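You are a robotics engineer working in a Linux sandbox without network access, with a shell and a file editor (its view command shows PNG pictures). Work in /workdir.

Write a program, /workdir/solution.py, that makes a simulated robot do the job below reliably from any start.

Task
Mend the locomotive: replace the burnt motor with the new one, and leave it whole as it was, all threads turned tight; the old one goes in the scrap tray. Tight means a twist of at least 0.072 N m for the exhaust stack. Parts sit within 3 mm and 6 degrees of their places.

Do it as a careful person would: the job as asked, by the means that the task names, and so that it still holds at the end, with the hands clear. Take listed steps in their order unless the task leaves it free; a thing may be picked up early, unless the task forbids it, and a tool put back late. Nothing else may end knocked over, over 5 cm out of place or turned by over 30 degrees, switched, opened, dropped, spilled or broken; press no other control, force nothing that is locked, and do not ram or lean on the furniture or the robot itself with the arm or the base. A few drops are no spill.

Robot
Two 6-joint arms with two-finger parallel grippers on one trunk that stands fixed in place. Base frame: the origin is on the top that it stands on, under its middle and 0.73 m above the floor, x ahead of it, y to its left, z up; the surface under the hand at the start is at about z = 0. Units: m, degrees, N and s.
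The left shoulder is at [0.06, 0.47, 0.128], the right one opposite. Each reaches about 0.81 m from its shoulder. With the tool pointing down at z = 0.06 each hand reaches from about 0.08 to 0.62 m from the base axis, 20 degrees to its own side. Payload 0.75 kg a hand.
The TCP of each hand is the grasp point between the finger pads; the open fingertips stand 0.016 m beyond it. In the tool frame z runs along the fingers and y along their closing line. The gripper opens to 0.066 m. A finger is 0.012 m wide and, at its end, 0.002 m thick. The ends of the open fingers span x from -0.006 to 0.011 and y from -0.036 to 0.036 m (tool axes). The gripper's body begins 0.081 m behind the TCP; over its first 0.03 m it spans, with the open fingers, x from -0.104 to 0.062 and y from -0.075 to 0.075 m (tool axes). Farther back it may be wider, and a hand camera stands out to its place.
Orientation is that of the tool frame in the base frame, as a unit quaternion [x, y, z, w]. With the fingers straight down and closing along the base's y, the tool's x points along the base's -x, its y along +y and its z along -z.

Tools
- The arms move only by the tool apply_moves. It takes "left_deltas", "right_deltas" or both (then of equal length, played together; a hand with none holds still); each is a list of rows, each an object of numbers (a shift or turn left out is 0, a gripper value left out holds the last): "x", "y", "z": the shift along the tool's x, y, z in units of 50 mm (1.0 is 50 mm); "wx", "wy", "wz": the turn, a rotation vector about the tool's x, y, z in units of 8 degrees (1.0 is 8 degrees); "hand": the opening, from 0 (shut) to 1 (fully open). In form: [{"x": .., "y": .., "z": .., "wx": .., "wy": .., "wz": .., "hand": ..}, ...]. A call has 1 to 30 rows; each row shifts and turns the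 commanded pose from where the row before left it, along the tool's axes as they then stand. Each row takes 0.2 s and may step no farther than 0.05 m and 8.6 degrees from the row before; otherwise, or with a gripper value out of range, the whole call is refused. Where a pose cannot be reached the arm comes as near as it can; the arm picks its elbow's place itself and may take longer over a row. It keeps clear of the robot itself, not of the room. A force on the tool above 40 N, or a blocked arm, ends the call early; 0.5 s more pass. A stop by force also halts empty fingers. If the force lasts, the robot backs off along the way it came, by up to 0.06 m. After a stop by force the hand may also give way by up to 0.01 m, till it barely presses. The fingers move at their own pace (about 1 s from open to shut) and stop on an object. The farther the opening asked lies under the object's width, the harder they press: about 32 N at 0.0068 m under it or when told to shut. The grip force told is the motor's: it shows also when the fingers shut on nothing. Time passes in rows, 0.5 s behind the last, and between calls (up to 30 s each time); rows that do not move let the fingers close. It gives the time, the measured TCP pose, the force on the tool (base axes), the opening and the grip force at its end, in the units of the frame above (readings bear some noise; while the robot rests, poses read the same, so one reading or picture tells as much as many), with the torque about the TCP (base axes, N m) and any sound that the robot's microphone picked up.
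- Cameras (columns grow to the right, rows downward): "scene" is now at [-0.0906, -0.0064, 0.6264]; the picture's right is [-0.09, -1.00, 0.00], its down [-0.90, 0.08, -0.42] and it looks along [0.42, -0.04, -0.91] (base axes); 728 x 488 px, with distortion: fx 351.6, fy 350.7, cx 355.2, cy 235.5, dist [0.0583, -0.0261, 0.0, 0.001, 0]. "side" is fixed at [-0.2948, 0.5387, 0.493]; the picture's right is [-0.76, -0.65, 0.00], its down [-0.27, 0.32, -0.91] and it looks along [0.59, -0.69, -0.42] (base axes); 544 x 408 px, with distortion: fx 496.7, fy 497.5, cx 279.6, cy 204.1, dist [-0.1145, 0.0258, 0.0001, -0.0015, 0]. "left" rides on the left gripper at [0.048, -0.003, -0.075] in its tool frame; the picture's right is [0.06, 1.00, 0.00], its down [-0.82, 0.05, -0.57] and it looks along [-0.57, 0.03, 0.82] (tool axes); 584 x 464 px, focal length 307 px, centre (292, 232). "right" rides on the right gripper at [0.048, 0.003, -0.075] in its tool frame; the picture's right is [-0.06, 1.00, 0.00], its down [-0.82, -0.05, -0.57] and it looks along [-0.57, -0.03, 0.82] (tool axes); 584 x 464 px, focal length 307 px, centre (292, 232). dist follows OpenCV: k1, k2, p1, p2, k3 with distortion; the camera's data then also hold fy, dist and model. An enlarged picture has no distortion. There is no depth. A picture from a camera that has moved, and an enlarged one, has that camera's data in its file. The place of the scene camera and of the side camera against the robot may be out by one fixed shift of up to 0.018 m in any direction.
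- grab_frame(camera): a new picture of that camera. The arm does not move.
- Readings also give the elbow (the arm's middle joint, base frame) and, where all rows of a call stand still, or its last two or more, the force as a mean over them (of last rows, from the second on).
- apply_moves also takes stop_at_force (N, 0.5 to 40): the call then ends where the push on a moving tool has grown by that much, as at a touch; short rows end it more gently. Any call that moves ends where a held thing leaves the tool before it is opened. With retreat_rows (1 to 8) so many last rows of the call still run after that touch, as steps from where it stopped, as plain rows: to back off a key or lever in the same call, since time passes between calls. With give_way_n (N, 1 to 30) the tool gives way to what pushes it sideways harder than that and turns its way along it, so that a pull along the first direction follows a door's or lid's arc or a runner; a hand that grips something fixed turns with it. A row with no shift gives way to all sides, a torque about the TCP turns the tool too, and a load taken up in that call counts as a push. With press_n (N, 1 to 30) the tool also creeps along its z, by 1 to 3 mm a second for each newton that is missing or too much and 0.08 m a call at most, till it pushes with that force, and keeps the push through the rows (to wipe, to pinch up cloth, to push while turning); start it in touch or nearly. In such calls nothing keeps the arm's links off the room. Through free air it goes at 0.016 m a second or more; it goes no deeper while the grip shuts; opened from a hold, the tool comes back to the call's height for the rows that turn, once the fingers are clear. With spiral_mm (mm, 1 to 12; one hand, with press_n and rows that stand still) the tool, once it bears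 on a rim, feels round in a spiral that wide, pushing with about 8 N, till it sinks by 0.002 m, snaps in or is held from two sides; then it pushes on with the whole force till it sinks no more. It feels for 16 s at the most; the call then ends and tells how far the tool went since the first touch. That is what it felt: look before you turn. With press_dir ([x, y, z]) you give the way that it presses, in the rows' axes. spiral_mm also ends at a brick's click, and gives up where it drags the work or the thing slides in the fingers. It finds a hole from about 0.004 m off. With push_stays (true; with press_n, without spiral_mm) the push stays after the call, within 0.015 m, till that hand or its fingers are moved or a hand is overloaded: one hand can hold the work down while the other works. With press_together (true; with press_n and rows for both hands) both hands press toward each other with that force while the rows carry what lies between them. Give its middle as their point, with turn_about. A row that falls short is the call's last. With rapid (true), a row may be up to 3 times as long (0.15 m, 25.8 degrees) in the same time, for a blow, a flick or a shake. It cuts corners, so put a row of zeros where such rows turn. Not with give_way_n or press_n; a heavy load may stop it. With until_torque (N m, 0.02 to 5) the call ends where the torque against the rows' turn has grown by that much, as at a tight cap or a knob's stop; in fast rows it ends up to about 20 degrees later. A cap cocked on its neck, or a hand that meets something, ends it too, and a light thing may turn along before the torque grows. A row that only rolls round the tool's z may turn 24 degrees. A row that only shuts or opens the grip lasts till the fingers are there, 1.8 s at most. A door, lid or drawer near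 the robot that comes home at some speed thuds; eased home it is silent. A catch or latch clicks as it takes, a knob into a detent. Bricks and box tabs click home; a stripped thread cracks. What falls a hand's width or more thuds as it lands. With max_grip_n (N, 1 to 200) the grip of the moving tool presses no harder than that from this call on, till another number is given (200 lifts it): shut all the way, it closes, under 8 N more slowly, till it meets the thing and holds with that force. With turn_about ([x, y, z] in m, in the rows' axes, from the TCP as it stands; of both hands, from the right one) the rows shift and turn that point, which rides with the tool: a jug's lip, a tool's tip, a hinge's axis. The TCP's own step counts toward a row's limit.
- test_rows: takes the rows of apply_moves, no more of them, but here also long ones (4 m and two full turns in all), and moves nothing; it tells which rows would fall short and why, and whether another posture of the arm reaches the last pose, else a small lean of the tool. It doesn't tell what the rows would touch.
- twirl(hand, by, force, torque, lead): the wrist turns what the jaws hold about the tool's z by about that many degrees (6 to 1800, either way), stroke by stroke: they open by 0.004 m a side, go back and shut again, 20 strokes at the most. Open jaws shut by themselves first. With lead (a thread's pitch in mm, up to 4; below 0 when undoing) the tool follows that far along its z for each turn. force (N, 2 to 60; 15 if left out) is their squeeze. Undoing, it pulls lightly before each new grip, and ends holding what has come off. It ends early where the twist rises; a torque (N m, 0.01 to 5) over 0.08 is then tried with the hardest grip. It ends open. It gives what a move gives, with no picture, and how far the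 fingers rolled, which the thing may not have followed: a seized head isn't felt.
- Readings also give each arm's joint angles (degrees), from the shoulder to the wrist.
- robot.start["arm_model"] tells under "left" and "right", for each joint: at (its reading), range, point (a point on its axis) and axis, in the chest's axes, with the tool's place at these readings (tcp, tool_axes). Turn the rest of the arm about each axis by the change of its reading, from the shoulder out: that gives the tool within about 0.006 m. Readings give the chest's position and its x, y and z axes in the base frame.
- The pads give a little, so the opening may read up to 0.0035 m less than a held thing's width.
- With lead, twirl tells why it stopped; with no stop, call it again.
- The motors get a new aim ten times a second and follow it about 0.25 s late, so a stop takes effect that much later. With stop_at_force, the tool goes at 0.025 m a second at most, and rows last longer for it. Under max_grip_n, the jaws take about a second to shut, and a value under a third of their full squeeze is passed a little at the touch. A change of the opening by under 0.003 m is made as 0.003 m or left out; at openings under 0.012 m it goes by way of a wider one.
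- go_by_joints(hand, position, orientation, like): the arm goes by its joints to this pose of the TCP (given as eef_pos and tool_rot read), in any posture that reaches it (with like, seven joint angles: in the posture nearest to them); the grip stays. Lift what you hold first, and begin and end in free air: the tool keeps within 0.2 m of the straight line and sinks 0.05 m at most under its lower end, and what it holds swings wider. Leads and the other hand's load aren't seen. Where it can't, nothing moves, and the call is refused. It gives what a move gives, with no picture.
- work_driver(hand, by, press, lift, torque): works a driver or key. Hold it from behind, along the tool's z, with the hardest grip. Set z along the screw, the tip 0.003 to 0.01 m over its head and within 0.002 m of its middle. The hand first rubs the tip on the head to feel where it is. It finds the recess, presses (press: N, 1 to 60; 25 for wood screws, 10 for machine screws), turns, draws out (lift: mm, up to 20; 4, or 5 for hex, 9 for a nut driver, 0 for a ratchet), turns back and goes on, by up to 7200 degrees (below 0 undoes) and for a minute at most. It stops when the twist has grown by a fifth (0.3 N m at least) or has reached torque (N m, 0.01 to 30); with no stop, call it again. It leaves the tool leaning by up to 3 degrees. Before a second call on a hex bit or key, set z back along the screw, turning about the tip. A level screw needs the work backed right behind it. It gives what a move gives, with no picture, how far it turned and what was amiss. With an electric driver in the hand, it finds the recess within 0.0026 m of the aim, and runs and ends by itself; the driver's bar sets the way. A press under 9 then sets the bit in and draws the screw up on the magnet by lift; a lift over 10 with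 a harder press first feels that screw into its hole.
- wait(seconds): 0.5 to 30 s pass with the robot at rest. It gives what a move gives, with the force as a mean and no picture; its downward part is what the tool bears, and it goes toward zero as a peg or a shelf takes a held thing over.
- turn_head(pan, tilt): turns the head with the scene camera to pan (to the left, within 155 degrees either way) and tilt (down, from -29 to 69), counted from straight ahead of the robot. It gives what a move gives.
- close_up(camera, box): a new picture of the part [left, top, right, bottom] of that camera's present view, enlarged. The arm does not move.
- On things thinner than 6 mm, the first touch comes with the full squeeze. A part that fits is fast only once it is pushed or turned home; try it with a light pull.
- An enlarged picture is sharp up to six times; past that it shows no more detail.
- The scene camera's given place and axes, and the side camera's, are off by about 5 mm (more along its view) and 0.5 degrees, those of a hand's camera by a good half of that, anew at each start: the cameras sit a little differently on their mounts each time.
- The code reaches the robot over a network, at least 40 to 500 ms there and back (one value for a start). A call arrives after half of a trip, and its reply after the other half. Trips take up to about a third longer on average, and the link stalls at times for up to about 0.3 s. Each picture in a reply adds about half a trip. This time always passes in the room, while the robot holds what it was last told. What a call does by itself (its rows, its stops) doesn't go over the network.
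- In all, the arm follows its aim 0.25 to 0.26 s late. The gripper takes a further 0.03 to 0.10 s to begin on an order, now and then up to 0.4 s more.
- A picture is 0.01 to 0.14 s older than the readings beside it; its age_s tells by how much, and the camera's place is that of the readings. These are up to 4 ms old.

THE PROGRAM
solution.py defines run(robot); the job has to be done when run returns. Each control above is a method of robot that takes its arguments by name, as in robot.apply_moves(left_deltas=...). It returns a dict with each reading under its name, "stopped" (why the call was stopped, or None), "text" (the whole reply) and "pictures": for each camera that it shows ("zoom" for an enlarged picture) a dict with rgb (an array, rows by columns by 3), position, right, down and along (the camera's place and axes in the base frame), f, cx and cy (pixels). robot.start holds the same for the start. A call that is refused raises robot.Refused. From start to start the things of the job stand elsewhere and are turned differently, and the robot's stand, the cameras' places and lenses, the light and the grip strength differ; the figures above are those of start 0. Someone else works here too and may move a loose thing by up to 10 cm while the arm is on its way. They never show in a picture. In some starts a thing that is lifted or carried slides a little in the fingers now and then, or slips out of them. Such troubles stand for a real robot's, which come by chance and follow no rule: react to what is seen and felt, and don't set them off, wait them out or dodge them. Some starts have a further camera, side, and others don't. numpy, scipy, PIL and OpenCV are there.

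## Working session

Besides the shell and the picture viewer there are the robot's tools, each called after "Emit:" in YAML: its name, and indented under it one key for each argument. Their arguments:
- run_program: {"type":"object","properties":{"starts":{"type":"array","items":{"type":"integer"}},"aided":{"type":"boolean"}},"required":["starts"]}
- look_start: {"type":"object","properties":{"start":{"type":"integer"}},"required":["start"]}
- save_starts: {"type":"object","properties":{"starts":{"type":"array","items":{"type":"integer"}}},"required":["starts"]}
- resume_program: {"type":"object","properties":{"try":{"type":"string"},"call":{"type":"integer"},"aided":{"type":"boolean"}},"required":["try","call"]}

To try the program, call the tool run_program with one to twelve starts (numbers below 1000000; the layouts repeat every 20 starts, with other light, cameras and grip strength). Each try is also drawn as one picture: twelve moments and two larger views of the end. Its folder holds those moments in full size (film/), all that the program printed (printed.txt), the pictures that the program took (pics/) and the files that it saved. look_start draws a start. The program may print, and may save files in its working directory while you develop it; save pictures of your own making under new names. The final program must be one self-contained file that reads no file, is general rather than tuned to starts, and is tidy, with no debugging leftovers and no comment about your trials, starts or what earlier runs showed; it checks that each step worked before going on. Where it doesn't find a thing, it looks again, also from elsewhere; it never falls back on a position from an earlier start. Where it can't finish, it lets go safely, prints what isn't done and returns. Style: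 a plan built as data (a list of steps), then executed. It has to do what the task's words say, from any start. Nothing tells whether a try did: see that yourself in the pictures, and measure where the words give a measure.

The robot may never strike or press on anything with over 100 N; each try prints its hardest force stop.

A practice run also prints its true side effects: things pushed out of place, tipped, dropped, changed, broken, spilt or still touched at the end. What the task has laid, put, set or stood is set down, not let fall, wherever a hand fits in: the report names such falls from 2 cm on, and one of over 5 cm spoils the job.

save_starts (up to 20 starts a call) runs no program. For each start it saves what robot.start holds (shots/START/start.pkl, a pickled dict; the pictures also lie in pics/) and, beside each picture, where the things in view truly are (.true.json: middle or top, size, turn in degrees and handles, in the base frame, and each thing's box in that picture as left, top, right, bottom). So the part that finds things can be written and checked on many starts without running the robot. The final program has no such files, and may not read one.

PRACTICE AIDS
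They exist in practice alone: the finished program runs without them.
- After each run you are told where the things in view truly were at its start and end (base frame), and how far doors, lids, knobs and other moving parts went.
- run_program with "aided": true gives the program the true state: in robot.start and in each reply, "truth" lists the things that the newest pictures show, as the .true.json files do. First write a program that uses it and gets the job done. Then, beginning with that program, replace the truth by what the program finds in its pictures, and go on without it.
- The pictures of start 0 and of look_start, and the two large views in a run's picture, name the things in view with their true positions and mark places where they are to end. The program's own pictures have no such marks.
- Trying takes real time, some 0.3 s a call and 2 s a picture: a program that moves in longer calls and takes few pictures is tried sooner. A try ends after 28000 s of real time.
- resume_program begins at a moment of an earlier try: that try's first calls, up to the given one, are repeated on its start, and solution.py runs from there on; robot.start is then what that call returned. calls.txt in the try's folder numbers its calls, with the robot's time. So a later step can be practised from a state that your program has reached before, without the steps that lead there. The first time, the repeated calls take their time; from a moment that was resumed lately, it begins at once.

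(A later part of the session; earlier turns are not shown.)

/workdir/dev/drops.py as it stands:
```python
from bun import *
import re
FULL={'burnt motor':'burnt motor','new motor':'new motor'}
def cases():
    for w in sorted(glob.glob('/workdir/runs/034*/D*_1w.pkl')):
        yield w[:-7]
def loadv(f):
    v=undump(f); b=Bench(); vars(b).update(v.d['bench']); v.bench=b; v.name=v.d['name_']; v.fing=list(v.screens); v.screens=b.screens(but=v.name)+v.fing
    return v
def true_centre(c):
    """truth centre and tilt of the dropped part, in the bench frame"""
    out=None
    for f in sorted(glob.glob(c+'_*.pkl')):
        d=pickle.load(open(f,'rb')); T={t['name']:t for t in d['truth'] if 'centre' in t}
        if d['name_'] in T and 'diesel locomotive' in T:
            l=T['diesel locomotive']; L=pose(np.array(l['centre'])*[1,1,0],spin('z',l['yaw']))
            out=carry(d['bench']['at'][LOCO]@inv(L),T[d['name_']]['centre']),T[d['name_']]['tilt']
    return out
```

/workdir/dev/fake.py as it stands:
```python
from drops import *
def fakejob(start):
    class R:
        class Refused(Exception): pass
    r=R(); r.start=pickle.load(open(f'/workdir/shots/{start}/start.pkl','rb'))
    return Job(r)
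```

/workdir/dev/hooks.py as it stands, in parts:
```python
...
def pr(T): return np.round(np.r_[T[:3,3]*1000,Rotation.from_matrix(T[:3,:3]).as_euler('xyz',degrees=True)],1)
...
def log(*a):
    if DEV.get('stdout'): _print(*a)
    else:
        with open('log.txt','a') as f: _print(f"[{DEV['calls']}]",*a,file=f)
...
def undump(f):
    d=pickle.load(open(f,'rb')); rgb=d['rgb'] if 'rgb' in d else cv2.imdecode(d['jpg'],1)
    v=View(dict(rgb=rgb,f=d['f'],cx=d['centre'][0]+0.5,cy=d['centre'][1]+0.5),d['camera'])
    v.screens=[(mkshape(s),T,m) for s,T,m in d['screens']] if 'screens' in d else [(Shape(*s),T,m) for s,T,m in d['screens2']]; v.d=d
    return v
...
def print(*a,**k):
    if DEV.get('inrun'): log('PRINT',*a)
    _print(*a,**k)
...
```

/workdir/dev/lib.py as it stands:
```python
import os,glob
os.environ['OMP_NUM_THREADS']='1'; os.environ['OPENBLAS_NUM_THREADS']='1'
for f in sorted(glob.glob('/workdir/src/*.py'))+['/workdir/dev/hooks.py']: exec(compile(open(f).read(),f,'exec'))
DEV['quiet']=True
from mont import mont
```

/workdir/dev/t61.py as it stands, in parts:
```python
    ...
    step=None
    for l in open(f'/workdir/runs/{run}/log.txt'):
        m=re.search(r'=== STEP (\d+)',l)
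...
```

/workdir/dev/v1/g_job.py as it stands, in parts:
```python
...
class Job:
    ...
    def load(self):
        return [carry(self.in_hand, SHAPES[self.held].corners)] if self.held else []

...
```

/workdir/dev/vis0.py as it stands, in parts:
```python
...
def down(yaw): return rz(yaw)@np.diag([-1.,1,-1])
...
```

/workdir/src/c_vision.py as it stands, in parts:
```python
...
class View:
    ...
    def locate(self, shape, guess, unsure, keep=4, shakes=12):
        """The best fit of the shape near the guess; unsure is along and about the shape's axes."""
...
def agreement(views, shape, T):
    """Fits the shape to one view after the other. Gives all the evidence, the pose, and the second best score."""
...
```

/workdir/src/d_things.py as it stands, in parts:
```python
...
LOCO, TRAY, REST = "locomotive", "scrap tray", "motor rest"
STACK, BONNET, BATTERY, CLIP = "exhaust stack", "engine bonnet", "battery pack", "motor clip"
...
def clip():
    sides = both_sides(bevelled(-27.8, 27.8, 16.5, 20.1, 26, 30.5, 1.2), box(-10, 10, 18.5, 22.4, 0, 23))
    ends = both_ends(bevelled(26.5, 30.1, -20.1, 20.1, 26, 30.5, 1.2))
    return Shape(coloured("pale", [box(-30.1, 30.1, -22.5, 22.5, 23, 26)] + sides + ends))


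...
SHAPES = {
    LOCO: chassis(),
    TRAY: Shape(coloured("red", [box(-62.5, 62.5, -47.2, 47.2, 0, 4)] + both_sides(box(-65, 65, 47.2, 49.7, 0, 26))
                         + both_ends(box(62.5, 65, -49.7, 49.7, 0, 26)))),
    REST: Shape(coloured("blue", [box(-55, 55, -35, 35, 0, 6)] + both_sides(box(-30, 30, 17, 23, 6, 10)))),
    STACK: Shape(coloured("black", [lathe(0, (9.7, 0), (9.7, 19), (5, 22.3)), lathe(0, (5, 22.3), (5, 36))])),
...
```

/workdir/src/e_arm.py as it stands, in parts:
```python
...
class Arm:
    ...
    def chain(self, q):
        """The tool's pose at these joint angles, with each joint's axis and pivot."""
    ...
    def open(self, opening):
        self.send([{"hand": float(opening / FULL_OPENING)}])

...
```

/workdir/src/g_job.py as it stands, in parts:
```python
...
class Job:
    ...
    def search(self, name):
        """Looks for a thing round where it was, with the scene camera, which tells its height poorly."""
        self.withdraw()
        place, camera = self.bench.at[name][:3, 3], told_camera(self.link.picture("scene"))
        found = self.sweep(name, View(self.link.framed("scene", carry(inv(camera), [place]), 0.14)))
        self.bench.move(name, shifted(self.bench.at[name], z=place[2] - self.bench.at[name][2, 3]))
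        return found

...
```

```bash
cd /workdir/dev; cat > t62.py <<'E'
from bun import *
for run,n in (('038_start108',41),('038_start108',46),('038_start108',47),('036_start32',39),('036_start32',44),('036_start32',45),('036_start20',45)):
    v=undump(f'/workdir/runs/{run}/L{n:03d}.pkl'); d=v.d
    f=v.locate(SHAPES[TRAY],d['guess'],d['unsure']); print(run,n,round(f.score,2),round(f.colour,2),pr(inv(d['fit'][0])@f.pose))
E
python t62.py; cd ..; sed -n 226,327p runs/039_start43/log.txt | cut -c1-190
```

```text
038_start108 41 0.92 0.71 [-0.5  4.  -3.1  0.4  0.1 -0. ]
038_start108 46 0.72 0.81 [ 1.4  1.1 -0.2 -0.  -0.1 -0. ]
038_start108 47 0.76 0.81 [-3.5  3.3 -1.2  0.1  0.1 -0. ]
036_start32 39 0.9 0.75 [-0.2  3.2 -2.4  0.  -0.2 -0. ]
036_start32 44 0.76 0.81 [ 0.5  3.1 -1.2 -0.1 -0.1  0. ]
036_start32 45 0.83 0.84 [ 1.3  1.8  1.7 -0.2 -0.2  0.1]
036_start20 45 0.62 0.84 [-2.4 -2.5 -0.3  0.1  0.1 -0.4]
[282]    L073 l locomot s=0.75 c=0.81 v=8.2 d=[-0.1 -0.2  0.  -0.1  0.3  0.1] T[248 -38  56]y-116t0
[282]   find right new motor
[282]   hunt right new motor
[289]   H01 study new motor lead [ 435.5 -177.1   -2.9] score 0.00 mid [ 498. -208.   49.] down [-0.62 -0.33  0.72] T[455 -54  11]y-118t0 31s
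[291]   O01 T[455 -54  11]y-118t0
[293]   O02 T[455 -54  11]y-118t0
[296]   O03 T[455 -54  11]y-118t0
[296]   spots [ 470. -100.    0.] [463. -99.   0.] [ 467. -101.    0.]
[303]   H02 study new motor lead [ 469.8 -100.5    0. ] score 0.80 mid [470. -77.   9.] down [-0.02  0.07  1.  ] T[455 -54  11]y-118t0 54s
[303]   choose new motor right w 28 pt [ 2. -0. 14.] tool down [-0.02  0.07  1.  ] part down [-0.02 -0.07 -1.  ] rest [-0. -0. -1.] usual
[303]   reach_for right new motor
[305]    L074 l motor s=0.81 c=0.47 v=4.8 d=[ 1.5 -0.7 -1.1 -0.2  0.8 -0.3] T[455 -54  11]y-118t0
[316]    settle 10 [ 0.5  0.7  2.5  0.1  0.5 -0.2]
[317]    shut 0.0271 18.6
[318]   lift right
[320]    L075 l motor s=0.79 c=0.46 v=4.6 d=[-0.8 -0.  -0.4 -0.5 -0.1 -0.1] T[453 -56  37]y-117t1
[320]    L076 l motor s=0.78 c=0.46 v=4.6 d=[-0.8 -0.  -0.5 -0.6 -0.1 -0.1] T[453 -56  37]y-117t1
[320]   park right
[320]   spot [ 440. -170.    0.    0.    0. -120.]
[327]    lower None 48.2/1 47.5/-0 47.2/2 47.0/-0 46.6/2
[327]   release right
[330]   choose new motor right w 28 pt [ 2. -0. 14.] tool down [0.03 0.01 1.  ] part down [ 0.03 -0.01 -1.  ] rest [-0. -0. -1.] usual
[330]   find right new motor
[332]    L077 l motor s=0.13 c=0.46 v=4.6 BAD d=[  5.2 -43.5   0.8  -0.1   0.2   4.7] T[ 379 -125   14]y-105t98
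[333]    L078 s motor s=0.38 c=0.85 v=4.5 BAD d=[567.9 -94.9   1.9   0.1  -0.2  25.3] T[ 379 -125   14]y-105t98
[333]   search right new motor
[336]    L079 s motor s=0.68 c=0.57 v=4.7 d=[ 396.1 -136.4    0.2   -0.1   -0.1 -105.5] T[ 379 -125   14]y-105t98
[338]    L080 l motor s=0.31 c=0.27 v=4.7 BAD d=[20.8 -1.2  2.5 -0.1  0.1 -1.9] T[ 379 -125   14]y-105t98
[339]    L081 s motor s=0.45 c=0.58 v=4.6 BAD d=[ 386.8 -153.5   -0.1    0.    -0.  -106.4] T[ 379 -125   14]y-105t98
[339]   search right new motor
[342]    L082 s motor s=0.75 c=0.82 v=1.6 d=[ 260.4 -211.    -0.2    0.1   -0.1  -28.4] T[ 379 -125   14]y-105t98
[344]    L083 l motor s=0.34 c=0.62 v=4.7 BAD d=[  2.1 -39.   -0.6  -0.1  -0.2  -2.1] T[ 379 -125   14]y-105t98
[345]    L084 s motor s=0.19 c=0.33 v=0.7 BAD d=[ 245.6 -230.    -0.3   -0.    -0.   178.2] T[ 379 -125   14]y-105t98
[345]   search right new motor
[348]    L085 s motor s=0.65 c=1.00 v=1.8 d=[ 258.7 -221.1    0.2    0.    -0.1 -121.6] T[ 379 -125   14]y-105t98
[350]    L086 l motor s=0.43 c=0.81 v=3.3 d=[ 34.3 -13.1  -0.2  -0.9  -0.1   0.9] T[ 379 -125   14]y-105t98
[350]   hunt right new motor
[357]   H03 study new motor lead [ 229.5 -243.4   23.7] score 0.00 mid [ 255. -235.   63.] down [ 0.77  0.49 -0.42] T[ 379 -125   14]y-105t98 34s
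[359]   O04 T[ 379 -125   14]y-105t98
[361]   O05 T[ 379 -125   14]y-105t98
[364]   O06 T[ 379 -125   14]y-105t98
[364]   spots [ 384. -170.    0.] [ 401. -164.    0.] [ 382. -167.    0.]
[371]   H04 study new motor lead [ 384.  -170.2    0. ] score 0.75 mid [ 390. -146.   12.] down [-0.01 -0.98 -0.18] T[ 379 -125   14]y-105t98 39s
[371]   choose new motor right w 40 pt [ 0. 12. 11.] tool down [0.69 0.01 0.73] part down [-0.01 -0.98 -0.18] rest [-0. -0. -1.] 
[371]   reach_for right new motor
[373]    L087 l motor s=0.77 c=0.70 v=3.0 d=[-2.   0.2  0.1  0.6  0.2 -0.8] T[ 379 -125   14]y-105t98
[376]    settle 2 [ 0.8 -0.8 -0.   0.   0.3 -0.1]
[377]    shut 0.0449 18.9
[377] PRINT Trying to fit the new motor: the fingers did not close on the new motor.
[377]   recover right
[380]   find right locomotive
[383]    L088 l locomot s=0.75 c=0.80 v=8.1 d=[-0.  -0.4 -0.1 -0.1  0.3  0.2] T[248 -38  56]y-116t0
[383]   find right new motor
[383]   hunt right new motor
[390]   H05 study new motor lead [ 399.2 -154.    10.5] score 0.80 mid [ 391. -144.   12.] down [-0.01  0.99  0.14] T[ 380 -123   14]y-104t98 41s
[390]   choose new motor right w 40 pt [ 0. -8.  2.] tool down [0.67 0.01 0.74] part down [-0.01  0.99  0.14] rest [-0. -0.  1.] 
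[390]   reach_for right new motor
[392]    L089 l motor s=0.72 c=0.57 v=3.5 d=[-2.4 -0.6  0.  -1.7 -0.1  0.6] T[ 380 -123   14]y-104t98
[396]    settle 3 [-0.2 -1.  -0.8  0.   0.4 -0.1]
[397]    shut 0.0394 18.5
[398]   lift right
[400]    L090 l motor s=0.75 c=0.41 v=3.6 d=[ 0.2 -1.   0.1 -4.1 -0.3  0.2] T[ 377 -126   38]y-103t98
[400]    L091 l motor s=0.77 c=0.41 v=3.6 d=[ 0.2 -1.   0.2 -4.3 -0.3  0.3] T[ 377 -126   38]y-103t98
[400]    NOT well held [  -2.8    3.    36.8 -143.8   -0.4  -90. ]
[400]   park right
[400]   spot [ 455. -185.    0.    0.    0.  180.]
[410]    lower None 28.5/2 28.0/0 26.1/0 26.1/3 26.0/6 25.6/6 25.3/8
[410]   release right
[413]   find right new motor
[413]   hunt right new motor
[420]   H06 study new motor lead [ 462.3 -185.    22. ] score 0.86 mid [ 453. -189.    9.] down [ 0.02 -0.   -1.  ] T[ 444 -165   11]y3t180 36s
[420]   choose new motor right w 28 pt [ 2. -0. 14.] tool down [0.02 0.   1.  ] part down [ 0.02 -0.   -1.  ] rest [-0. -0. -1.] usual
[420]   reach_for right new motor
[423]    L092 l motor s=0.82 c=0.32 v=4.7 d=[ 0.5  0.  -1.1 -2.2  1.1  0.1] T[ 444 -165   11]y3t180
[426]    settle 2 [-1.  -0.2 -1.2  0.1  0.3  0.3]
[427]    shut 0.0268 19.1
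[428]   lift right
[430]    L093 l motor s=0.76 c=0.34 v=4.3 d=[-0.2 -0.   0.5  0.2 -0.1  0.1] T[ 440 -167   37]y2t179
[430]    L094 l motor s=0.76 c=0.34 v=4.4 d=[-0.2 -0.   0.5  0.1 -0.1  0.1] T[ 440 -167   37]y2t179
[430]   park right
[430]   spot [ 455. -185.    0.    0.    0.    0.]
[442]    lower None 35.6/2 34.8/3 29.9/0 28.6/2 24.9/1 24.7/4 24.5/7 24.5/5 24.5/8 24.3/12
[442]   release right
[445]   choose new motor right w 28 pt [ 2. -0. 14.] tool down [ 0.02 -0.01  1.  ] part down [ 0.02  0.01 -1.  ] rest [-0. -0. -1.] usual
[445]   find right new motor
[447]    L095 l motor s=0.77 c=0.32 v=5.0 d=[-0.3 -0.4  0.5 -0.5  1.1  0. ] T[ 443 -164   11]y2t180
[447]   choose new motor right w 28 pt [ 2. -0. 14.] tool down [ 0.02 -0.01  1.  ] part down [ 0.02  0.01 -1.  ] rest [-0. -0. -1.] usual
[447]   reach_for right new motor
[449]    L096 l motor s=0.76 c=0.33 v=4.8 d=[ 0.2  0.7 -0.2 -0.1  0.9  0. ] T[ 443 -164   11]y2t180
[451]    settle 1 [ 0.5  0.3  0.6 -0.   0.1  0. ]
[452]    shut 0.0271 19.8
[453]   lift right
[455]    L097 l motor s=0.74 c=0.37 v=4.7 d=[ 0.   0.  -0.2  0.1 -0.  -0. ] T[ 441 -166   40]y2t179
[455]    L098 l motor s=0.74 c=0.37 v=4.7 d=[ 0.   0.  -0.2  0.  -0.  -0. ] T[ 441 -166   40]y2t179
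[455]   offer right
[458]    L099 l motor s=0.81 c=0.54 v=4.5 d=[ 0.1 -0.1  0.5  0.1  0.3  0. ] T[243 -51  80]y-116t179
[458]    L100 l motor s=0.82 c=0.54 v=4.5 d=[ 0.2 -0.1  0.6  0.2  0.3  0.1] T[243 -51  80]y-116t179
[458]    L101 l locomot s=0.65 c=0.65 v=2.7 d=[ 0.1 -1.1  0.4  0.  -0.  -0. ] T[248 -38  56]y-116t0
[460]    L102 l motor s=0.82 c=0.54 v=4.6 d=[-0.   0.1  0.   0.2  0.1  0. ] T[243 -51  59]y-116t179
[460]    L103 l motor s=0.83 c=0.55 v=4.6 d=[-0.   0.1  0.   0.2  0.1  0. ] T[243 -51  59]y-116t179
[460]    L104 l locomot s=0.57 c=0.28 v=2.8 BAD d=[ 0.2 -0.5  0.3 -0.2 -0.  -0.2] T[248 -38  56]y-116t0
[460] PRINT Trying to fit the new motor: the locomotive is not where it was.
```

```bash
cd /workdir; for s in 40 41 42 44 46 47 48 49 50; do echo "--- $s"; grep 'PRINT\|MOVED\|INJECT\|STOPPED' runs/039_start$s/log.txt | cut -c1-170; done
```

```text
--- 40
[217] INJECTED new motor [234.  -71.9  66.9  -0.5   0.5 -61.9] w 0.0
[217] PRINT Trying to fit the new motor: the right hand was stopped: the held thing left the tool.
[424] INJECTED engine bonnet [ 162.  -110.5  134.7    0.1   -0.2  -68.3] w 0.0
[424] PRINT Trying to fit the bonnet: the right hand was stopped: the held thing left the tool.
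[475] PRINT Trying to fit the bonnet: the engine bonnet has slid in the fingers.
[598] STOPPED apply_moves stopped in row 15 (right hand): the torque grew by the amount asked; the commanded pose is now the measured one
[605] PRINT DONE
--- 41
[198] INJECTED burnt motor [ 259.4 -283.3  112.9    0.1    0.9  -87.7] w 0.0
[198] PRINT Trying to put the burnt motor in the scrap tray: the right hand was stopped: the held thing left the tool.
[538] INJECTED exhaust stack [ 109.4 -232.6  104.5    1.    -0.9   29.9] w 0.0
[538] PRINT Trying to screw the exhaust stack on tight: the right hand was stopped: the held thing left the tool.
[722] STOPPED apply_moves stopped in row 11 (right hand): the torque grew by the amount asked; the commanded pose is now the measured one
[730] PRINT DONE
--- 42
[99] INJECTED exhaust stack [  97.2 -141.7  102.6   -0.4   -0.    29.9] w 0.0
[99] PRINT Trying to unscrew the exhaust stack: the right hand was stopped: the held thing left the tool.
[251] INJECTED battery pack [ 256.4 -158.6  110.9    0.4    0.2  -39.1] w 0.0
[251] PRINT Trying to lift out the battery pack: the right hand was stopped: the held thing left the tool.
[618] STOPPED apply_moves stopped in row 11 (right hand): the torque grew by the amount asked; the commanded pose is now the measured one
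[625] PRINT DONE
--- 44
[249] INJECTED motor clip [ 425.8 -285.7   13.9    0.6    0.2  -30.2] w 0.0
[249] PRINT Trying to press the motor clip home: the right hand was stopped: the held thing left the tool.
[388] PRINT Trying to press the motor clip home: the motor clip does not go into its seat.
[500] INJECTED engine bonnet [ 174.7 -207.8  138.7    0.8    1.7  -44.4] w 0.0
[500] PRINT Trying to fit the bonnet: the right hand was stopped: the held thing left the tool.
[633] STOPPED apply_moves stopped in row 11 (right hand): the torque grew by the amount asked; the commanded pose is now the measured one
[640] PRINT DONE
--- 46
[114] INJECTED engine bonnet [243.6 -88.8  47.   -0.    0.1 -76.5] w 0.0554
[114] PRINT Trying to lift off the bonnet: the right hand was stopped: the held thing left the tool.
[247] INJECTED motor clip [ 245.3 -244.9  111.4    0.9    0.7  -60.3] w 0.0
[247] PRINT Trying to press the motor clip home: the right hand was stopped: the held thing left the tool.
[293] PRINT Trying to press the motor clip home: the fingers did not close on the motor clip.
[541] STOPPED apply_moves stopped in row 10 (right hand): the torque grew by the amount asked; the commanded pose is now the measured one
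[548] PRINT DONE
--- 47
[150] INJECTED battery pack [  64.9 -157.2   63.5    0.    -0.1 -119.9] w 0.0002
[150] PRINT Trying to lift out the battery pack: the right hand was stopped: the held thing left the tool.
[200] INJECTED motor clip [ 200.2  -76.9   89.4   -0.4   -0.1 -119.4] w 0.0
[200] PRINT Trying to pull off the motor clip: the right hand was stopped: the held thing left the tool.
[313] PRINT Trying to pull off the motor clip: the motor clip has moved out of the left hand's reach.
[640] STOPPED apply_moves stopped in row 9 (right hand): the torque grew by the amount asked; the commanded pose is now the measured one
[648] PRINT DONE
--- 48
[185] INJECTED motor clip [ 188.3 -107.    71.8    0.3    0.1  -10.2] w 0.0
[185] PRINT Trying to pull off the motor clip: the right hand was stopped: the held thing left the tool.
[269] INJECTED burnt motor [ 245.1 -216.1   73.9    0.2   -0.2  -53.7] w 0.0
[269] PRINT Trying to put the burnt motor in the scrap tray: the right hand was stopped: the held thing left the tool.
[509] PRINT Trying to fit the bonnet: the engine bonnet has slid in the fingers.
[652] STOPPED apply_moves stopped in row 8 (right hand): the torque grew by the amount asked; the commanded pose is now the measured one
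[660] PRINT DONE
--- 49
[183] PRINT Trying to put the burnt motor in the scrap tray: the fingers did not close on the burnt motor.
[340] INJECTED battery pack [ 116.7 -117.7   89.1    0.2   -0.  -109.8] w 0.0
[340] PRINT Trying to fit the battery pack: the right hand was stopped: the held thing left the tool.
[422] INJECTED engine bonnet [172.3 -99.7 131.4  -0.1  -0.  -95.2] w 0.0
[422] PRINT Trying to fit the bonnet: the right hand was stopped: the held thing left the tool.
[635] STOPPED apply_moves stopped in row 9 (right hand): the torque grew by the amount asked; the commanded pose is now the measured one
[643] PRINT DONE
--- 50
[198] STOPPED apply_moves stopped in row 1 (right hand): the held thing left the tool; the commanded pose is now the measured one
[198] INJECTED burnt motor [ 326.9  -92.9   50.6    0.3   -0.1 -126.2] w 0.0
[198] PRINT Trying to put the burnt motor in the scrap tray: the right hand was stopped: the held thing left the tool.
[263] PRINT Trying to fit the new motor: the new motor is not where it was.
[471] INJECTED exhaust stack [ 221.1 -152.8  109.5    0.6    0.2  -24.7] w 0.0
[471] PRINT Trying to screw the exhaust stack on tight: the right hand was stopped: the held thing left the tool.
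[571] STOPPED apply_moves stopped in row 11 (right hand): the torque grew by the amount asked; the commanded pose is now the measured one
[578] PRINT DONE
```

```bash
cd /workdir; awk '$1>=304 && $1<=331' runs/039_start43/trace.txt | cut -c1-215; echo; grep -h ' lower None' runs/03[5689]_*/log.txt | python -c "
import sys,re
n=0;bad=[]
for l in sys.stdin:
    p=[tuple(map(float,x.split('/'))) for x in l.split()[3:]]
    n+=1
    if p and p[-1][1]-min(x[1] for x in p)<5: bad.append(l.strip())
print(n,len(bad)); print('\n'.join(bad))"
```

```text
304 apply 30 r 832.5 [446.5 -57.1  63.1] F [1.3, 0.5, -2.8] T [-0.01, -0.1, -0.01] w 0.04 0.0 q [ 45.6  47.5  47.2   3.6  83.9 -12.4] aim [ 45.7  46.1  47.5   3.6  83.1 -12.7]  
306 apply 11 r 837.0 [450.3 -59.9  33. ] F [3.7, 4.0, -1.7] T [0.13, -0.01, -0.01] w 0.04 0.1 q [ 45.1  47.6  52.8   3.9  77.  -12.2] aim [ 45.3  46.5  53.3   3.9  76.1 -12.4]  
307 apply 1 r 838.0 [450.3 -59.9  33.2] F [8.0, 8.5, 0.9] T [-0.14, 0.29, 0.0] w 0.04 0.1 q [ 45.1  47.6  52.8   3.9  77.  -12.2] aim [ 45.3  46.8  53.2   3.9  76.1 -12.4]  
308 apply 1 r 839.1 [450.7 -59.5  32.8] F [9.7, 9.8, 1.0] T [-0.17, 0.24, 0.01] w 0.04 0.1 q [ 45.1  47.6  52.9   3.9  76.7 -12.2] aim [ 45.3  47.1  53.1   3.9  76.1 -12.4]  
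309 apply 1 r 840.1 [450.1 -60.3  32.7] F [-6.4, -7.3, -3.3] T [0.23, -0.13, -0.02] w 0.04 0.0 q [ 45.1  47.5  53.    3.8  76.9 -12.4] aim [ 45.4  47.3  53.2   3.9  76.1 -12.4]  
310 apply 1 r 841.1 [450.2 -60.1  32.9] F [1.0, 0.6, 0.1] T [-0.07, 0.2, 0.0] w 0.04 0.1 q [ 45.1  47.5  53.    3.8  76.9 -12.4] aim [ 45.4  47.5  53.1   3.9  76.1 -12.4]  
311 apply 1 r 842.2 [450.1 -59.5  32.5] F [-4.9, -5.0, -1.3] T [0.13, -0.14, 0.02] w 0.04 0.0 q [ 45.2  47.5  53.1   3.8  76.7 -12.4] aim [ 45.4  47.8  53.    3.9  76.1 -12.4]  
312 apply 1 r 843.2 [450.  -59.4  33.1] F [-10.0, -9.8, -1.5] T [0.02, -0.15, 0.0] w 0.04 0.1 q [ 45.2  47.5  53.    3.8  76.8 -12.4] aim [ 45.5  48.   52.9   3.9  76.1 -12.4]  
313 apply 1 r 844.5 [450.1 -59.   33. ] F [-8.3, -8.4, 0.1] T [0.08, -0.18, 0.04] w 0.04 0.0 q [ 45.2  47.5  52.9   3.8  76.7 -12.4] aim [ 45.4  48.3  52.9   3.9  76.1 -12.4]  
314 apply 1 r 845.5 [450.2 -59.3  34.1] F [-2.5, -2.9, 2.9] T [-0.11, 0.1, 0.06] w 0.04 0.1 q [ 45.2  47.6  52.7   3.8  77.  -12.3] aim [ 45.4  48.5  53.    3.9  76.1 -12.4]  
315 apply 1 r 846.5 [450.4 -58.9  33.6] F [1.7, 0.7, 3.2] T [-0.24, 0.19, 0.04] w 0.04 0.1 q [ 45.2  47.6  52.7   3.8  76.9 -12.3] aim [ 45.4  48.8  53.    3.9  76.1 -12.4]  
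316 apply 1 r 847.6 [449.  -59.9  27.1] F [-9.0, -9.3, -1.3] T [0.15, -0.2, -0.02] w 0.04 0.1 q [ 45.2  48.2  52.7   3.8  77.1 -12.3] aim [ 45.4  49.1  53.    3.9  76.1 -12.4]  
317 apply 2 r 849.4 [449.3 -59.6  26.4] F [-0.8, -1.2, 4.6] T [-0.18, -0.05, -0.01] w 0.0271 18.6 q [ 45.2  48.5  52.4   3.9  77.1 -12.3] aim [ 45.4  49.1  53.    3.9  76.1 -12.4]  
318 apply 8 r 851.8 [448.3 -61.   34.3] F [-1.6, -0.9, -5.3] T [0.17, -0.11, 0.02] w 0.0271 18.8 q [ 45.1  48.1  51.6   3.9  78.9 -12.6] aim [ 45.4  46.6  51.9   3.8  77.8 -12.6] new motor T[454 -55  19]y-117t1
319 apply 8 r 854.3 [447.2 -62.1  52.1] F [-1.8, -2.8, -4.1] T [0.14, 0.03, -0.01] w 0.0271 18.6 q [ 45.1  47.2  49.8   3.9  82.  -12.9] aim [ 45.3  45.9  50.    3.9  80.9 -13. ] new motor T[453 -56  37]y-117t1
321 apply 16 r 860.8 [ 427.1 -152.3   55.5] F [1.7, 1.6, 0.5] T [-0.05, 0.17, -0.02] w 0.0271 18.7 q [ 38.3  28.3  83.2   6.9  65.4 -19.4] aim [ 38.5  29.   83.5   7.   64.2 -19.5] new motor T[ 432 -147   40]y-118t3
322 apply 4 r 862.4 [ 426.9 -152.2   55.4] F [3.0, 3.1, -0.2] T [-0.1, 0.21, -0.02] w 0.0271 18.6 q [ 38.3  28.3  83.2   7.   65.4 -19.5] aim [ 38.5  28.4  83.5   7.   64.2 -19.5] new motor T[ 432 -146   40]y-118t3
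323 apply 4 r 864.0 [ 427.4 -151.8   55.2] F [5.3, 2.7, 1.1] T [-0.13, 0.28, 0.0] w 0.0271 18.8 q [ 38.3  28.3  83.3   7.   65.1 -19.5] aim [ 38.5  28.7  83.5   7.   64.2 -19.5] new motor T[ 433 -146   40]y-118t3
324 apply 4 r 865.7 [ 427.2 -151.9   54.5] F [-0.4, -0.2, -0.8] T [0.15, -0.06, -0.02] w 0.0271 18.9 q [ 38.3  28.3  83.4   7.   65.  -19.5] aim [ 38.5  28.9  83.5   7.   64.2 -19.5] new motor T[ 432 -146   39]y-118
325 apply 4 r 867.3 [ 427.  -151.8   54.2] F [2.5, 0.8, 1.6] T [-0.1, 0.29, 0.01] w 0.0271 18.5 q [ 38.3  28.3  83.5   7.   64.9 -19.5] aim [ 38.5  29.1  83.5   7.   64.2 -19.5] new motor T[ 432 -146   39]y-118t3
326 apply 4 r 869.0 [ 427.  -151.8   54. ] F [-5.6, -4.4, -0.7] T [0.13, -0.22, 0.0] w 0.0271 18.4 q [ 38.3  28.4  83.5   7.   64.9 -19.4] aim [ 38.5  29.4  83.5   7.   64.2 -19.5] new motor T[ 432 -146   39]y-118t3
327 apply 4 r 870.6 [ 427.2 -152.1   53.6] F [-0.1, -1.2, 2.2] T [-0.16, 0.13, 0.05] w 0.0271 18.8 q [ 38.3  28.4  83.5   7.   64.9 -19.5] aim [ 38.5  29.6  83.5   7.   64.2 -19.5] new motor T[ 432 -146   39]y-118t3
328 apply 1 r 871.6 [ 427.2 -152.1   53.7] F [6.6, 5.7, -1.9] T [-0.05, 0.08, 0.02] w 0.0271 18.4 q [ 38.3  28.4  83.5   7.1  64.9 -19.5] aim [ 38.5  27.6  83.9   7.1  63.7 -19.6]  
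329 apply 1 r 872.9 [ 427.2 -152.2   53.9] F [6.5, 5.0, -1.7] T [-0.09, 0.03, 0.06] w 0.04 0.1 q [ 38.3  28.4  83.5   7.1  64.9 -19.5] aim [ 38.5  27.6  83.9   7.1  63.7 -19.6]  
330 apply 9 r 875.5 [ 424.7 -152.8   87.6] F [-0.8, -0.6, -1.8] T [-0.05, -0.01, 0.02] w 0.04 0.1 q [ 38.2  25.6  81.3   7.2  69.7 -19.9] aim [ 38.5  25.3  81.1   7.2  68.9 -19.7]  
331 apply 7 r 877.8 [ 425.5 -151.2  129.3] F [2.2, 1.0, 0.8] T [-0.19, 0.14, 0.07] w 0.066 0.0 q [ 38.   25.2  73.8   7.8  79.3 -20.1] aim [ 38.2  24.7  74.5   7.8  78.  -20.1]  

553 4
[255]    lower None 29.1/15 29.2/17
[307]    lower None 29.0/12 29.1/16
[327]    lower None 48.2/1 47.5/-0 47.2/2 47.0/-0 46.6/2
[353]    lower None 54.4/-0 54.7/-2 54.7/1 54.6/-0 54.4/2
```

```bash
cd /workdir; grep -n -B14 -A6 'fingers did not close on the burnt' runs/039_start49/log.txt | cut -c1-170; echo; grep -n -B32 'does not go into its seat' runs/039_start44/log.txt | cut -c1-170; echo; grep -B22 "left hand's reach" runs/039_start47/log.txt | cut -c1-170
```

```text
140-[161]   spot [  35. -245.    0.    0.    0.  -90.]
141-[170]    lower None 39.7/2 37.4/2 35.3/1 33.6/2 32.4/3 32.3/10 32.2/16
142-[170]   release right
143-[173] === STEP 6 put the burnt motor in the scrap tray sim 370.0 real 678 pics 33
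144-[173]   find right scrap tray
145-[175]    L040 l tray s=0.91 c=0.74 v=7.6 d=[-1.2 -3.9 -0.   0.1 -0.7 -0.8] T[ 274 -328   13]y-113t0
146-[175]   choose burnt motor right w 28 pt [ 2. -0. 14.] tool down [0. 0. 1.] part down [ 0. -0. -1.] rest [-0. -0. -1.] usual
147-[175]   find right locomotive
148-[177]    L041 l locomot s=0.81 c=0.77 v=9.1 d=[ 0.   0.1 -0.2  0.1 -0.   0.1] T[189 -86  56]y-99t0
149-[177]   choose burnt motor right w 28 pt [ 2. -0. 14.] tool down [-0.  0.  1.] part down [-0. -0. -1.] rest [-0. -0. -1.] usual
150-[177]   reach_for right burnt motor
151-[179]    L042 l locomot s=0.81 c=0.73 v=7.4 d=[-0.2  0.1  0.1  0.   0.1 -0. ] T[189 -86  56]y-99t0
152-[182]    settle 2 [-0.4 -0.7  2.  -0.1  0.4  0.1]
153-[183]    shut 0.0358 19.9
154:[183] PRINT Trying to put the burnt motor in the scrap tray: the fingers did not close on the burnt motor.
155-[183]   recover right
156-[186]   find right locomotive
157-[188]    L043 l locomot s=0.81 c=0.82 v=6.7 d=[ 0.2 -0.2  0.1 -0.   0.   0.1] T[190 -86  56]y-99t0
158-[188]   find right burnt motor
159-[188]   hunt right burnt motor
160-[195]   H01 study burnt motor lead [ 191.2 -112.3   38.1] score 0.80 mid [ 192. -104.   50.] down [-0.  0. -1.] T[ 187 -101   49]y-99t0 44s

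244-[348]    shut 0.0441 28.2
245-[349]   lift right
246-[351]    L074 l clip s=0.79 c=0.93 v=12.4 d=[ 0.5 -0.   0.2 -0.1  0.2  0.2] T[ 448 -268   51]y-30t0
247-[351]    L075 l clip s=0.79 c=0.93 v=12.4 d=[ 0.5 -0.   0.2 -0.1  0.2  0.2] T[ 448 -268   51]y-30t0
248-[351]   offer right
249-[354]    L076 l clip s=0.81 c=0.97 v=12.4 d=[-0.  0.  0. -0. -0.  0.] T[ 263 -103   80]y-44t1
250-[354]    L077 l clip s=0.80 c=0.97 v=12.4 d=[-0.  -0.   0.  -0.1  0.   0. ] T[ 263 -103   80]y-44t1
251-[354]    L078 l locomot s=0.82 c=0.75 v=2.5 d=[-0.1  0.3  0.2  0.2  0.2 -0. ] T[243 -88  56]y-44t0
252-[356]    L079 l clip s=0.83 c=0.98 v=12.4 d=[-0.  -0.   0.  -0.1  0.   0. ] T[ 262 -103   63]y-44t1
253-[356]    L080 l clip s=0.83 c=0.98 v=12.4 d=[-0.  -0.   0.  -0.1  0.   0. ] T[ 262 -103   63]y-44t1
254-[356]    L081 l locomot s=0.82 c=0.72 v=2.3 d=[-0.  -0.4 -0.1  0.1  0.2 -0. ] T[243 -88  56]y-44t0
255-[360]    settle 4 [-0.6  0.3  0.8  0.   0.9 -0.6]
256-[365]    lower None 78.9/3 76.7/4 76.6/6 76.3/9
257-[366]    L082 l clip s=0.82 c=0.98 v=12.4 d=[ 0. -0. -0.  0. -0. -0.] T[ 258 -103   59]y-43t1
258-[366]    L083 l clip s=0.82 c=0.98 v=12.4 d=[ 0. -0. -0.  0. -0. -0.] T[ 258 -103   59]y-43t1
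259-[366]    over_seat 6.4 [-0.5 -0.7  5.8  0.1 -1.   0.8]
260-[368]    L084 l clip s=0.83 c=0.98 v=12.4 d=[-0.  -0.  -0.  -0.1  0.1  0. ] T[ 262 -102   66]y-44t1
261-[368]    L085 l clip s=0.83 c=0.98 v=12.4 d=[-0.  -0.  -0.  -0.1  0.1  0. ] T[ 262 -102   66]y-44t1
262-[368]    L086 l locomot s=0.82 c=0.73 v=2.3 d=[-0.2 -0.1  0.   0.1  0.2  0. ] T[243 -88  56]y-44t0
263-[372]    settle 4 [-0.8 -0.1 -0.7  0.1  0.7 -0.5]
264-[377]    lower None 79.3/2 77.1/2 76.7/4 76.5/10
265-[378]    L087 l clip s=0.83 c=0.98 v=12.4 d=[ 0.   0.   0.   0.1 -0.  -0. ] T[ 257 -103   59]y-43t1
266-[378]    L088 l clip s=0.83 c=0.98 v=12.4 d=[ 0.   0.   0.   0.1 -0.  -0. ] T[ 257 -103   59]y-43t1
267-[378]    over_seat 6.4 [-0.6 -0.5  6.   0.1 -0.8  0.8]
268-[380]    L089 l clip s=0.82 c=0.98 v=12.5 d=[-0.  0. -0.  0.  0.  0.] T[ 261 -104   64]y-44t1
269-[380]    L090 l clip s=0.82 c=0.98 v=12.5 d=[-0.  0. -0.  0.  0.  0.] T[ 261 -104   64]y-44t1
270-[380]    L091 l locomot s=0.83 c=0.72 v=2.5 d=[ 0.5  0.1 -0.1  0.1  0.1 -0. ] T[243 -88  56]y-44t0
271-[382]    settle 2 [ 0.1 -0.3 -0.4  0.   0.5 -0.3]
272-[387]    lower None 80.4/1 77.0/-0 76.8/2 76.3/7
273-[388]    L092 l clip s=0.82 c=0.98 v=12.4 d=[ 0.  0. -0.  0. -0. -0.] T[ 259 -103   58]y-43t1
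274-[388]    L093 l clip s=0.82 c=0.98 v=12.4 d=[ 0.  0. -0.  0. -0. -0.] T[ 259 -103   58]y-43t1
275-[388]    over_seat 6.3 [ 0.3  0.7  5.9  0.1 -0.8  0.5]
276:[388] PRINT Trying to press the motor clip home: the motor clip does not go into its seat.

[220]   spots [ 405. -221.    0.] [169.  35.   0.] [126. -32.   0.] [419. 200.   0.] [-52.  -2.   0.] [175.  75.   0.] [351. -34.   0.] [11. 47.  0.]
[227]   H03 study motor clip lead [ 405.2 -221.2    0. ] score 0.00 mid [ 384. -179.   12.] down [-0.02 -0.99  0.11] T[209 -77  54]y-118t0 39s
[234]   H04 study motor clip lead [169.4  34.7   0. ] score 0.00 mid [195.   7.  32.] down [ 0.46  0.64 -0.62] T[209 -77  54]y-118t0 39s
[242]   H05 study motor clip lead [126.3 -31.5   0. ] score 0.00 mid [172. -72.  36.] down [ 0.85 -0.53 -0.06] T[209 -77  54]y-118t0 37s
[251]   H06 study motor clip lead [419.3 199.7   0. ] score 0.41 mid [407. 167.  24.] down [ 0.11 -0.99 -0.06] T[209 -77  54]y-118t0 39s
[251]   H07 study motor clip lead [-52.3  -1.6   0. ] score 0.00 mid [-52.  -2.  15.] down [-0. -0. -1.] T[209 -77  54]y-118t0 0s
[258]   H08 study motor clip lead [175.2  74.9   0. ] score 0.00 mid [141.  65.  44.] down [-0.82  0.27  0.5 ] T[209 -77  54]y-118t0 32s
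[258]   choose motor clip right w 45 pt [ 2. -0. 20.] tool down [-0.04 -0.01  1.  ] part down [-0.04  0.01 -1.  ] rest [-0. -0. -1.] usual
[260]   find right motor clip
[260]   hunt right motor clip
[267]   H09 study motor clip lead [200.4 -78.2  41.5] score 0.61 mid [201. -77.  57.] down [ 0.04 -0.01 -1.  ] T[209 -77  54]y-118t0 50s
[269]   O04 T[209 -77  54]y-118t0
[271]   O05 T[209 -77  54]y-118t0
[274]   O06 T[209 -77  54]y-118t0
[274]   spots [ 405. -221.    0.] [169.  35.   0.] [126. -31.   0.] [413. 202.   0.] [175.  75.   0.] [-58.   1.   0.] [ 8. 53.  0.] [ 479. -267.    0.]
[281]   H10 study motor clip lead [ 404.7 -220.8    0. ] score 0.00 mid [ 384. -176.   13.] down [-0.03 -0.99  0.12] T[209 -77  54]y-118t0 28s
[288]   H11 study motor clip lead [169.3  34.6   0. ] score 0.00 mid [124.  46.  46.] down [0.94 0.34 0.09] T[209 -77  54]y-118t0 27s
[296]   H12 study motor clip lead [126.3 -31.4   0. ] score 0.00 mid [180. -57.  36.] down [ 0.99 -0.11 -0.05] T[209 -77  54]y-118t0 27s
[306]   H13 study motor clip lead [413.  201.9   0. ] score 0.51 mid [407. 162.  31.] down [ 0.16 -0.99 -0.04] T[209 -77  54]y-118t0 46s
[313]   H14 study motor clip lead [175.1  74.8   0. ] score 0.00 mid [152.  66.  17.] down [-0.02  0.98  0.21] T[209 -77  54]y-118t0 27s
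[313]   H15 study motor clip lead [-57.7   1.    0. ] score 0.00 mid [-58.   1.  15.] down [-0. -0. -1.] T[209 -77  54]y-118t0 0s
[313]   choose motor clip right w 45 pt [ 2. -0. 20.] tool down [-0.04 -0.01  1.  ] part down [-0.04  0.01 -1.  ] rest [-0. -0. -1.] usual
[313] PRINT Trying to pull off the motor clip: the motor clip has moved out of the left hand's reach.
```

```bash
cd /workdir; python - <<'E'
import glob,re,collections
import numpy as np
T=collections.defaultdict(list);Fa=collections.defaultdict(list)
for f in sorted(glob.glob('runs/03[3-9]_*/log.txt')):
    for l in open(f):
        m=re.search(r'H(\d+) study (.*) lead .* score ([\d.]+) mid \[([^\]]*)\] down \[([^\]]*)\] T\[([^\]]*)\]y(-?\d+)t(\d+)',l)
        if not m: continue
        mid=np.array(m[4].split(),float); t=np.array(m[6].split(),float); s=float(m[3])
        d=np.linalg.norm((mid-t)[:2]); down=np.array(m[5].split(),float); tilt=np.degrees(np.arccos(np.clip(-down[2],-1,1)))
        dt=min(abs(tilt-int(m[8])),abs(180-tilt-int(m[8])) if 'motor' in m[2] and 'clip' not in m[2] or 'batt' in m[2] else 999)
        if s>0: (T if d<32 and dt<15 else Fa)[m[2]].append((s,f[5:-8]+':'+m[1],round(d),round(dt)))
for k in T:
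    print(k,'true',sorted(x[0] for x in T[k]))
    print('    false',sorted(Fa[k])[-6:])
E
grep -h ' lower None' runs/03[3-9]_*/log.txt | python -c "
import sys,re
n=0;c=0
for l in sys.stdin:
    p=[tuple(map(float,x.split('/'))) for x in l.split()[3:]]
    n+=1
    if len(p)>=5 and all(a[0]-b[0]<=1 for a,b in zip(p[-6:-1] if len(p)>5 else p[-5:-1],p[-5:] if len(p)>5 else p[-4:])) and p[-1][1]-min(x[1] for x in p)<7.5: c+=1; print(l.strip())
print(n,c)"
```

```text
new motor true [0.75, 0.77, 0.8, 0.8, 0.82, 0.86, 0.87, 0.89, 0.9, 0.92, 0.94]
    false []
motor clip true [0.6, 0.61, 0.62, 0.62, 0.63, 0.64, 0.65, 0.65, 0.65, 0.66, 0.66, 0.66, 0.66, 0.67, 0.67, 0.67, 0.68, 0.68, 0.68, 0.68, 0.69, 0.69, 0.69, 0.69, 0.69, 0.69, 0.69, 0.7, 0.7, 0.7, 0.7, 0.72, 0.73, 0.73, 0.74, 0.74, 0.74, 0.75, 0.75, 0.77, 0.77, 0.77, 0.78, 0.78, 0.79, 0.79]
    false [(0.51, '039_start47:13', 310, 88), (0.52, '035_start5:19', 93, 42), (0.53, '035_start5:07', 88, 56), (0.53, '039_start51:06', 239, 156), (0.54, '035_start5:15', 100, 43), (0.55, '035_start5:11', 87, 53)]
battery pack true [0.91, 0.94, 0.95, 0.97, 0.97, 0.97, 0.98, 0.98, 0.99]
    false []
engine bonnet true [0.89, 0.91, 0.92, 0.94, 0.99, 1.0]
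    false []
burnt motor true [0.72, 0.74, 0.75, 0.75, 0.76, 0.76, 0.77, 0.77, 0.79, 0.79, 0.8, 0.8, 0.8, 0.8, 0.81, 0.84, 0.97]
    false [(0.55, '039_start41:06', 5, 19)]
exhaust stack true [0.72, 0.73, 0.74, 0.75, 0.75, 0.75, 0.76, 0.76, 0.78, 0.81, 0.84, 0.98]
    false []
[34]    lower None 25.6/1 24.8/2 24.4/4 24.4/4 24.4/8
[279]    lower None 77.4/1 77.3/5 76.8/4 76.4/5 76.1/6 75.9/8
[270]    lower None 77.6/1 77.5/4 76.9/4 76.7/5 75.9/6 75.7/7
[203]    lower None 33.4/3 29.9/2 28.8/2 28.8/3 26.7/4 26.5/5 26.6/6 26.5/7 26.2/8 26.1/8
[33]    lower None 27.7/3 27.7/6 27.7/6 27.7/5 27.6/9
[34]    lower None 25.6/12 25.7/4 25.6/8 25.6/9 25.6/10
[33]    lower None 27.5/0 27.5/3 27.6/5 27.4/5 27.3/5
[327]    lower None 48.2/1 47.5/-0 47.2/2 47.0/-0 46.6/2
[353]    lower None 54.4/-0 54.7/-2 54.7/1 54.6/-0 54.4/2
734 9
```

```bash
cd /workdir/dev; cat > t63.py <<'E'
from fake import *
import re,sys
job=fakejob(0); arm=job.arms[0]
for run in sys.argv[1:]:
    stop=10**9
    for l in open(f'/workdir/runs/{run}/log.txt'):
        if 'STOPPED' in l or 'INJECTED' in l: stop=int(l[1:l.index(']')]); break
    A=[];b=[]
    for l in open(f'/workdir/runs/{run}/trace.txt'):
        m=re.match(r'(\d+) apply (\d+) r .* q \[([^\]]*)\] aim \[([^\]]*)\]',l)
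        if not m or int(m[1])>=stop or int(m[2])<7 or int(m[2])==30: continue
        q=np.radians(np.array(m[3].split(),float)); a=np.radians(np.array(m[4].split(),float))
        if abs(q-a).max()>0.2: continue
        T,axes,piv=arm.chain(a); J=np.c_[np.cross(axes,np.array([0.3,-0.2,0.1])-piv),axes].T
        W=np.diag([1,0.3,1,1,1,1])
        A.append(W@np.c_[np.linalg.inv(J),np.eye(6)]); b.append(W@(q-a))
    A=np.vstack(A);b=np.concatenate(b)
    x=np.linalg.lstsq(np.vstack([A,np.eye(12)*0.05]),np.r_[b,np.zeros(12)],rcond=None)[0]
    x0=np.linalg.lstsq(A[:,6:],b,rcond=None)[0]
    print(run,len(b)//6,'D mm',(x[:3]*1000).round(1),'deg',np.degrees(x[3:6]).round(2),'const',np.degrees(x[6:]).round(2),'rms',np.degrees((b-A@x).reshape(-1,6).std(0)).round(2),'vs',np.degrees((b-A[:,6:]@x0).reshape(-1,6).std(0)).round(2))
E
python t63.py 039_start43 036_start20 036_start25 036_start27 036_start30 036_start32 036_start33 036_start34 038_start102 038_start108; python - <<'E'
import pickle
for s in range(0,20,2):
    d=pickle.load(open(f'/workdir/shots/{s}/start.pkl','rb')); print(s,d['right_eef_pos'],d['right_tool_rot'],d['left_tool_rot'])
E
```

```text
039_start43 164 D mm [ 1.7  0.5 12. ] deg [ 0.64 -0.8  -0.03] const [-0.04  1.15  0.88  0.1  -0.41  0.01] rms [0.16 0.14 0.44 0.14 0.48 0.36] vs [0.22 0.18 0.82 0.31 0.59 0.39]
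036_start20 135 D mm [2.4 0.4 6.8] deg [ 0.31 -0.95 -0.03] const [-0.06  0.89  0.47  0.04 -0.1  -0.03] rms [0.11 0.11 0.2  0.14 0.17 0.3 ] vs [0.14 0.12 0.22 0.35 0.18 0.36]
036_start25 134 D mm [0.3 2.3 2.8] deg [ 0.38 -0.75 -0.05] const [-0.03  1.02  0.25 -0.09 -0.03  0.01] rms [0.2  0.11 0.22 0.12 0.25 0.4 ] vs [0.21 0.14 0.24 0.28 0.28 0.43]
036_start27 110 D mm [1.8 0.8 1.7] deg [ 0.34 -0.85 -0.  ] const [-0.02  0.92  0.26  0.02  0.13 -0.05] rms [0.1  0.12 0.36 0.18 0.43 0.4 ] vs [0.12 0.11 0.37 0.25 0.45 0.43]
036_start30 111 D mm [0.6 3.5 6.6] deg [ 0.84 -0.62 -0.04] const [-0.    1.1   0.57 -0.15 -0.1  -0.04] rms [0.12 0.14 0.25 0.12 0.22 0.36] vs [0.14 0.15 0.29 0.21 0.25 0.38]
036_start32 60 D mm [0.8 0.2 5.7] deg [ 0.62 -0.71  0.02] const [ 0.01  1.31  0.19 -0.01 -0.13 -0.03] rms [0.12 0.12 0.21 0.12 0.18 0.3 ] vs [0.16 0.12 0.22 0.27 0.18 0.36]
036_start33 113 D mm [1.1 0.9 4.9] deg [ 0.49 -0.59  0.08] const [ 0.07  1.01  0.56 -0.18 -0.19  0.18] rms [0.1  0.12 0.29 0.14 0.22 0.3 ] vs [0.11 0.12 0.3  0.23 0.23 0.31]
036_start34 114 D mm [-0.4  0.9  6.2] deg [ 0.77 -0.71 -0.12] const [-0.1   1.46  0.22  0.07 -0.15 -0.06] rms [0.14 0.11 0.31 0.12 0.31 0.38] vs [0.18 0.12 0.33 0.26 0.32 0.43]
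038_start102 122 D mm [2.1 1.6 6.7] deg [ 0.51 -1.06 -0.06] const [-0.07  1.15  0.49 -0.01 -0.04 -0.08] rms [0.18 0.14 0.24 0.17 0.2  0.34] vs [0.21 0.17 0.3  0.39 0.23 0.43]
038_start108 117 D mm [2.9 2.8 2.5] deg [ 0.73 -0.4  -0.01] const [-0.01  0.94  0.19 -0.19  0.25  0.1 ] rms [0.25 0.14 0.25 0.18 0.17 0.39] vs [0.27 0.12 0.32 0.33 0.29 0.4 ]
0 [0.3382, -0.3701, 0.3296] [-0.003, 1.0, -0.001, -0.004] [0.0, 1.0, 0.007, -0.003]
2 [0.3346, -0.385, 0.2968] [0.0, 1.0, -0.001, -0.004] [0.002, 1.0, 0.001, -0.005]
4 [0.2838, -0.3076, 0.3611] [0.003, 1.0, -0.002, -0.003] [0.001, 1.0, -0.001, -0.004]
6 [0.3109, -0.2791, 0.274] [-0.001, 1.0, -0.003, -0.005] [0.001, 1.0, 0.006, -0.004]
8 [0.3975, -0.3058, 0.2442] [-0.002, 1.0, -0.004, -0.005] [0.0, 1.0, 0.006, -0.003]
10 [0.3154, -0.2755, 0.2455] [-0.001, 1.0, -0.003, -0.003] [0.001, 1.0, 0.008, -0.004]
12 [0.2963, -0.2956, 0.2869] [-0.001, 1.0, -0.002, -0.002] [-0.001, 1.0, 0.001, -0.004]
14 [0.2984, -0.1899, 0.2792] [0.0, 1.0, -0.004, -0.004] [0.001, 1.0, 0.005, -0.004]
16 [0.2772, -0.221, 0.3057] [-0.001, 1.0, -0.004, -0.003] [0.0, 1.0, 0.003, -0.002]
18 [0.2763, -0.3147, 0.3436] [-0.001, 1.0, -0.002, -0.003] [0.002, 1.0, 0.001, -0.004]
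```

```bash
cd /workdir/dev; cat > t64.py <<'E'
from bun import *
import re,sys
for f in sorted(glob.glob('/workdir/runs/03[59]_*/log.txt')):
    for l in open(f):
        m=re.search(r'H(\d+) study (motor clip) lead .* score ([\d.]+) mid \[([^\]]*)\] down \[([^\]]*)\] T\[([^\]]*)\]y(-?\d+)t(\d+)',l)
        if not m or float(m[3])<0.35 or float(m[3])>0.66: continue
        fs=sorted(glob.glob(f[:-7]+f'H{m[1]}_?.pkl'))
        if not fs: continue
        vs=[undump(x) for x in fs]; T=vs[0].d['fit'][0]
        d=norm((np.array(m[4].split(),float)-np.array(m[6].split(),float))[:2])
        r=agreement(vs,SHAPES[CLIP],T)
        print(f[14:-8],m[1],m[3],'->',round(r[2],2),'true' if d<32 else 'FALSE',flush=True)
E
timeout 550 python t64.py
```

```text
035_start0 04 0.44 -> 0.0 FALSE
035_start10 01 0.63 -> 0.67 true
035_start10 02 0.65 -> 0.65 true
035_start10 06 0.66 -> 0.67 true
035_start10 07 0.65 -> 0.64 true
035_start10 08 0.62 -> 0.65 true
035_start5 06 0.48 -> 0.58 FALSE
035_start5 07 0.53 -> 0.0 FALSE
035_start5 11 0.55 -> 0.0 FALSE
035_start5 14 0.66 -> 0.67 true
035_start5 15 0.54 -> 0.55 FALSE
035_start5 18 0.66 -> 0.67 true
035_start5 19 0.52 -> 0.53 FALSE
035_start5 23 0.66 -> 0.67 true
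035_start5 24 0.43 -> 0.41 FALSE
039_start44 01 0.62 -> 0.66 true
039_start44 07 0.43 -> 0.43 FALSE
039_start46 01 0.65 -> 0.65 true
039_start46 04 0.49 -> 0.49 FALSE
039_start47 02 0.60 -> 0.6 true
039_start47 06 0.41 -> 0.0 FALSE
039_start47 09 0.61 -> 0.6 true
039_start47 13 0.51 -> 0.49 FALSE
039_start51 01 0.64 -> 0.64 true
039_start51 06 0.53 -> 0.53 FALSE
```

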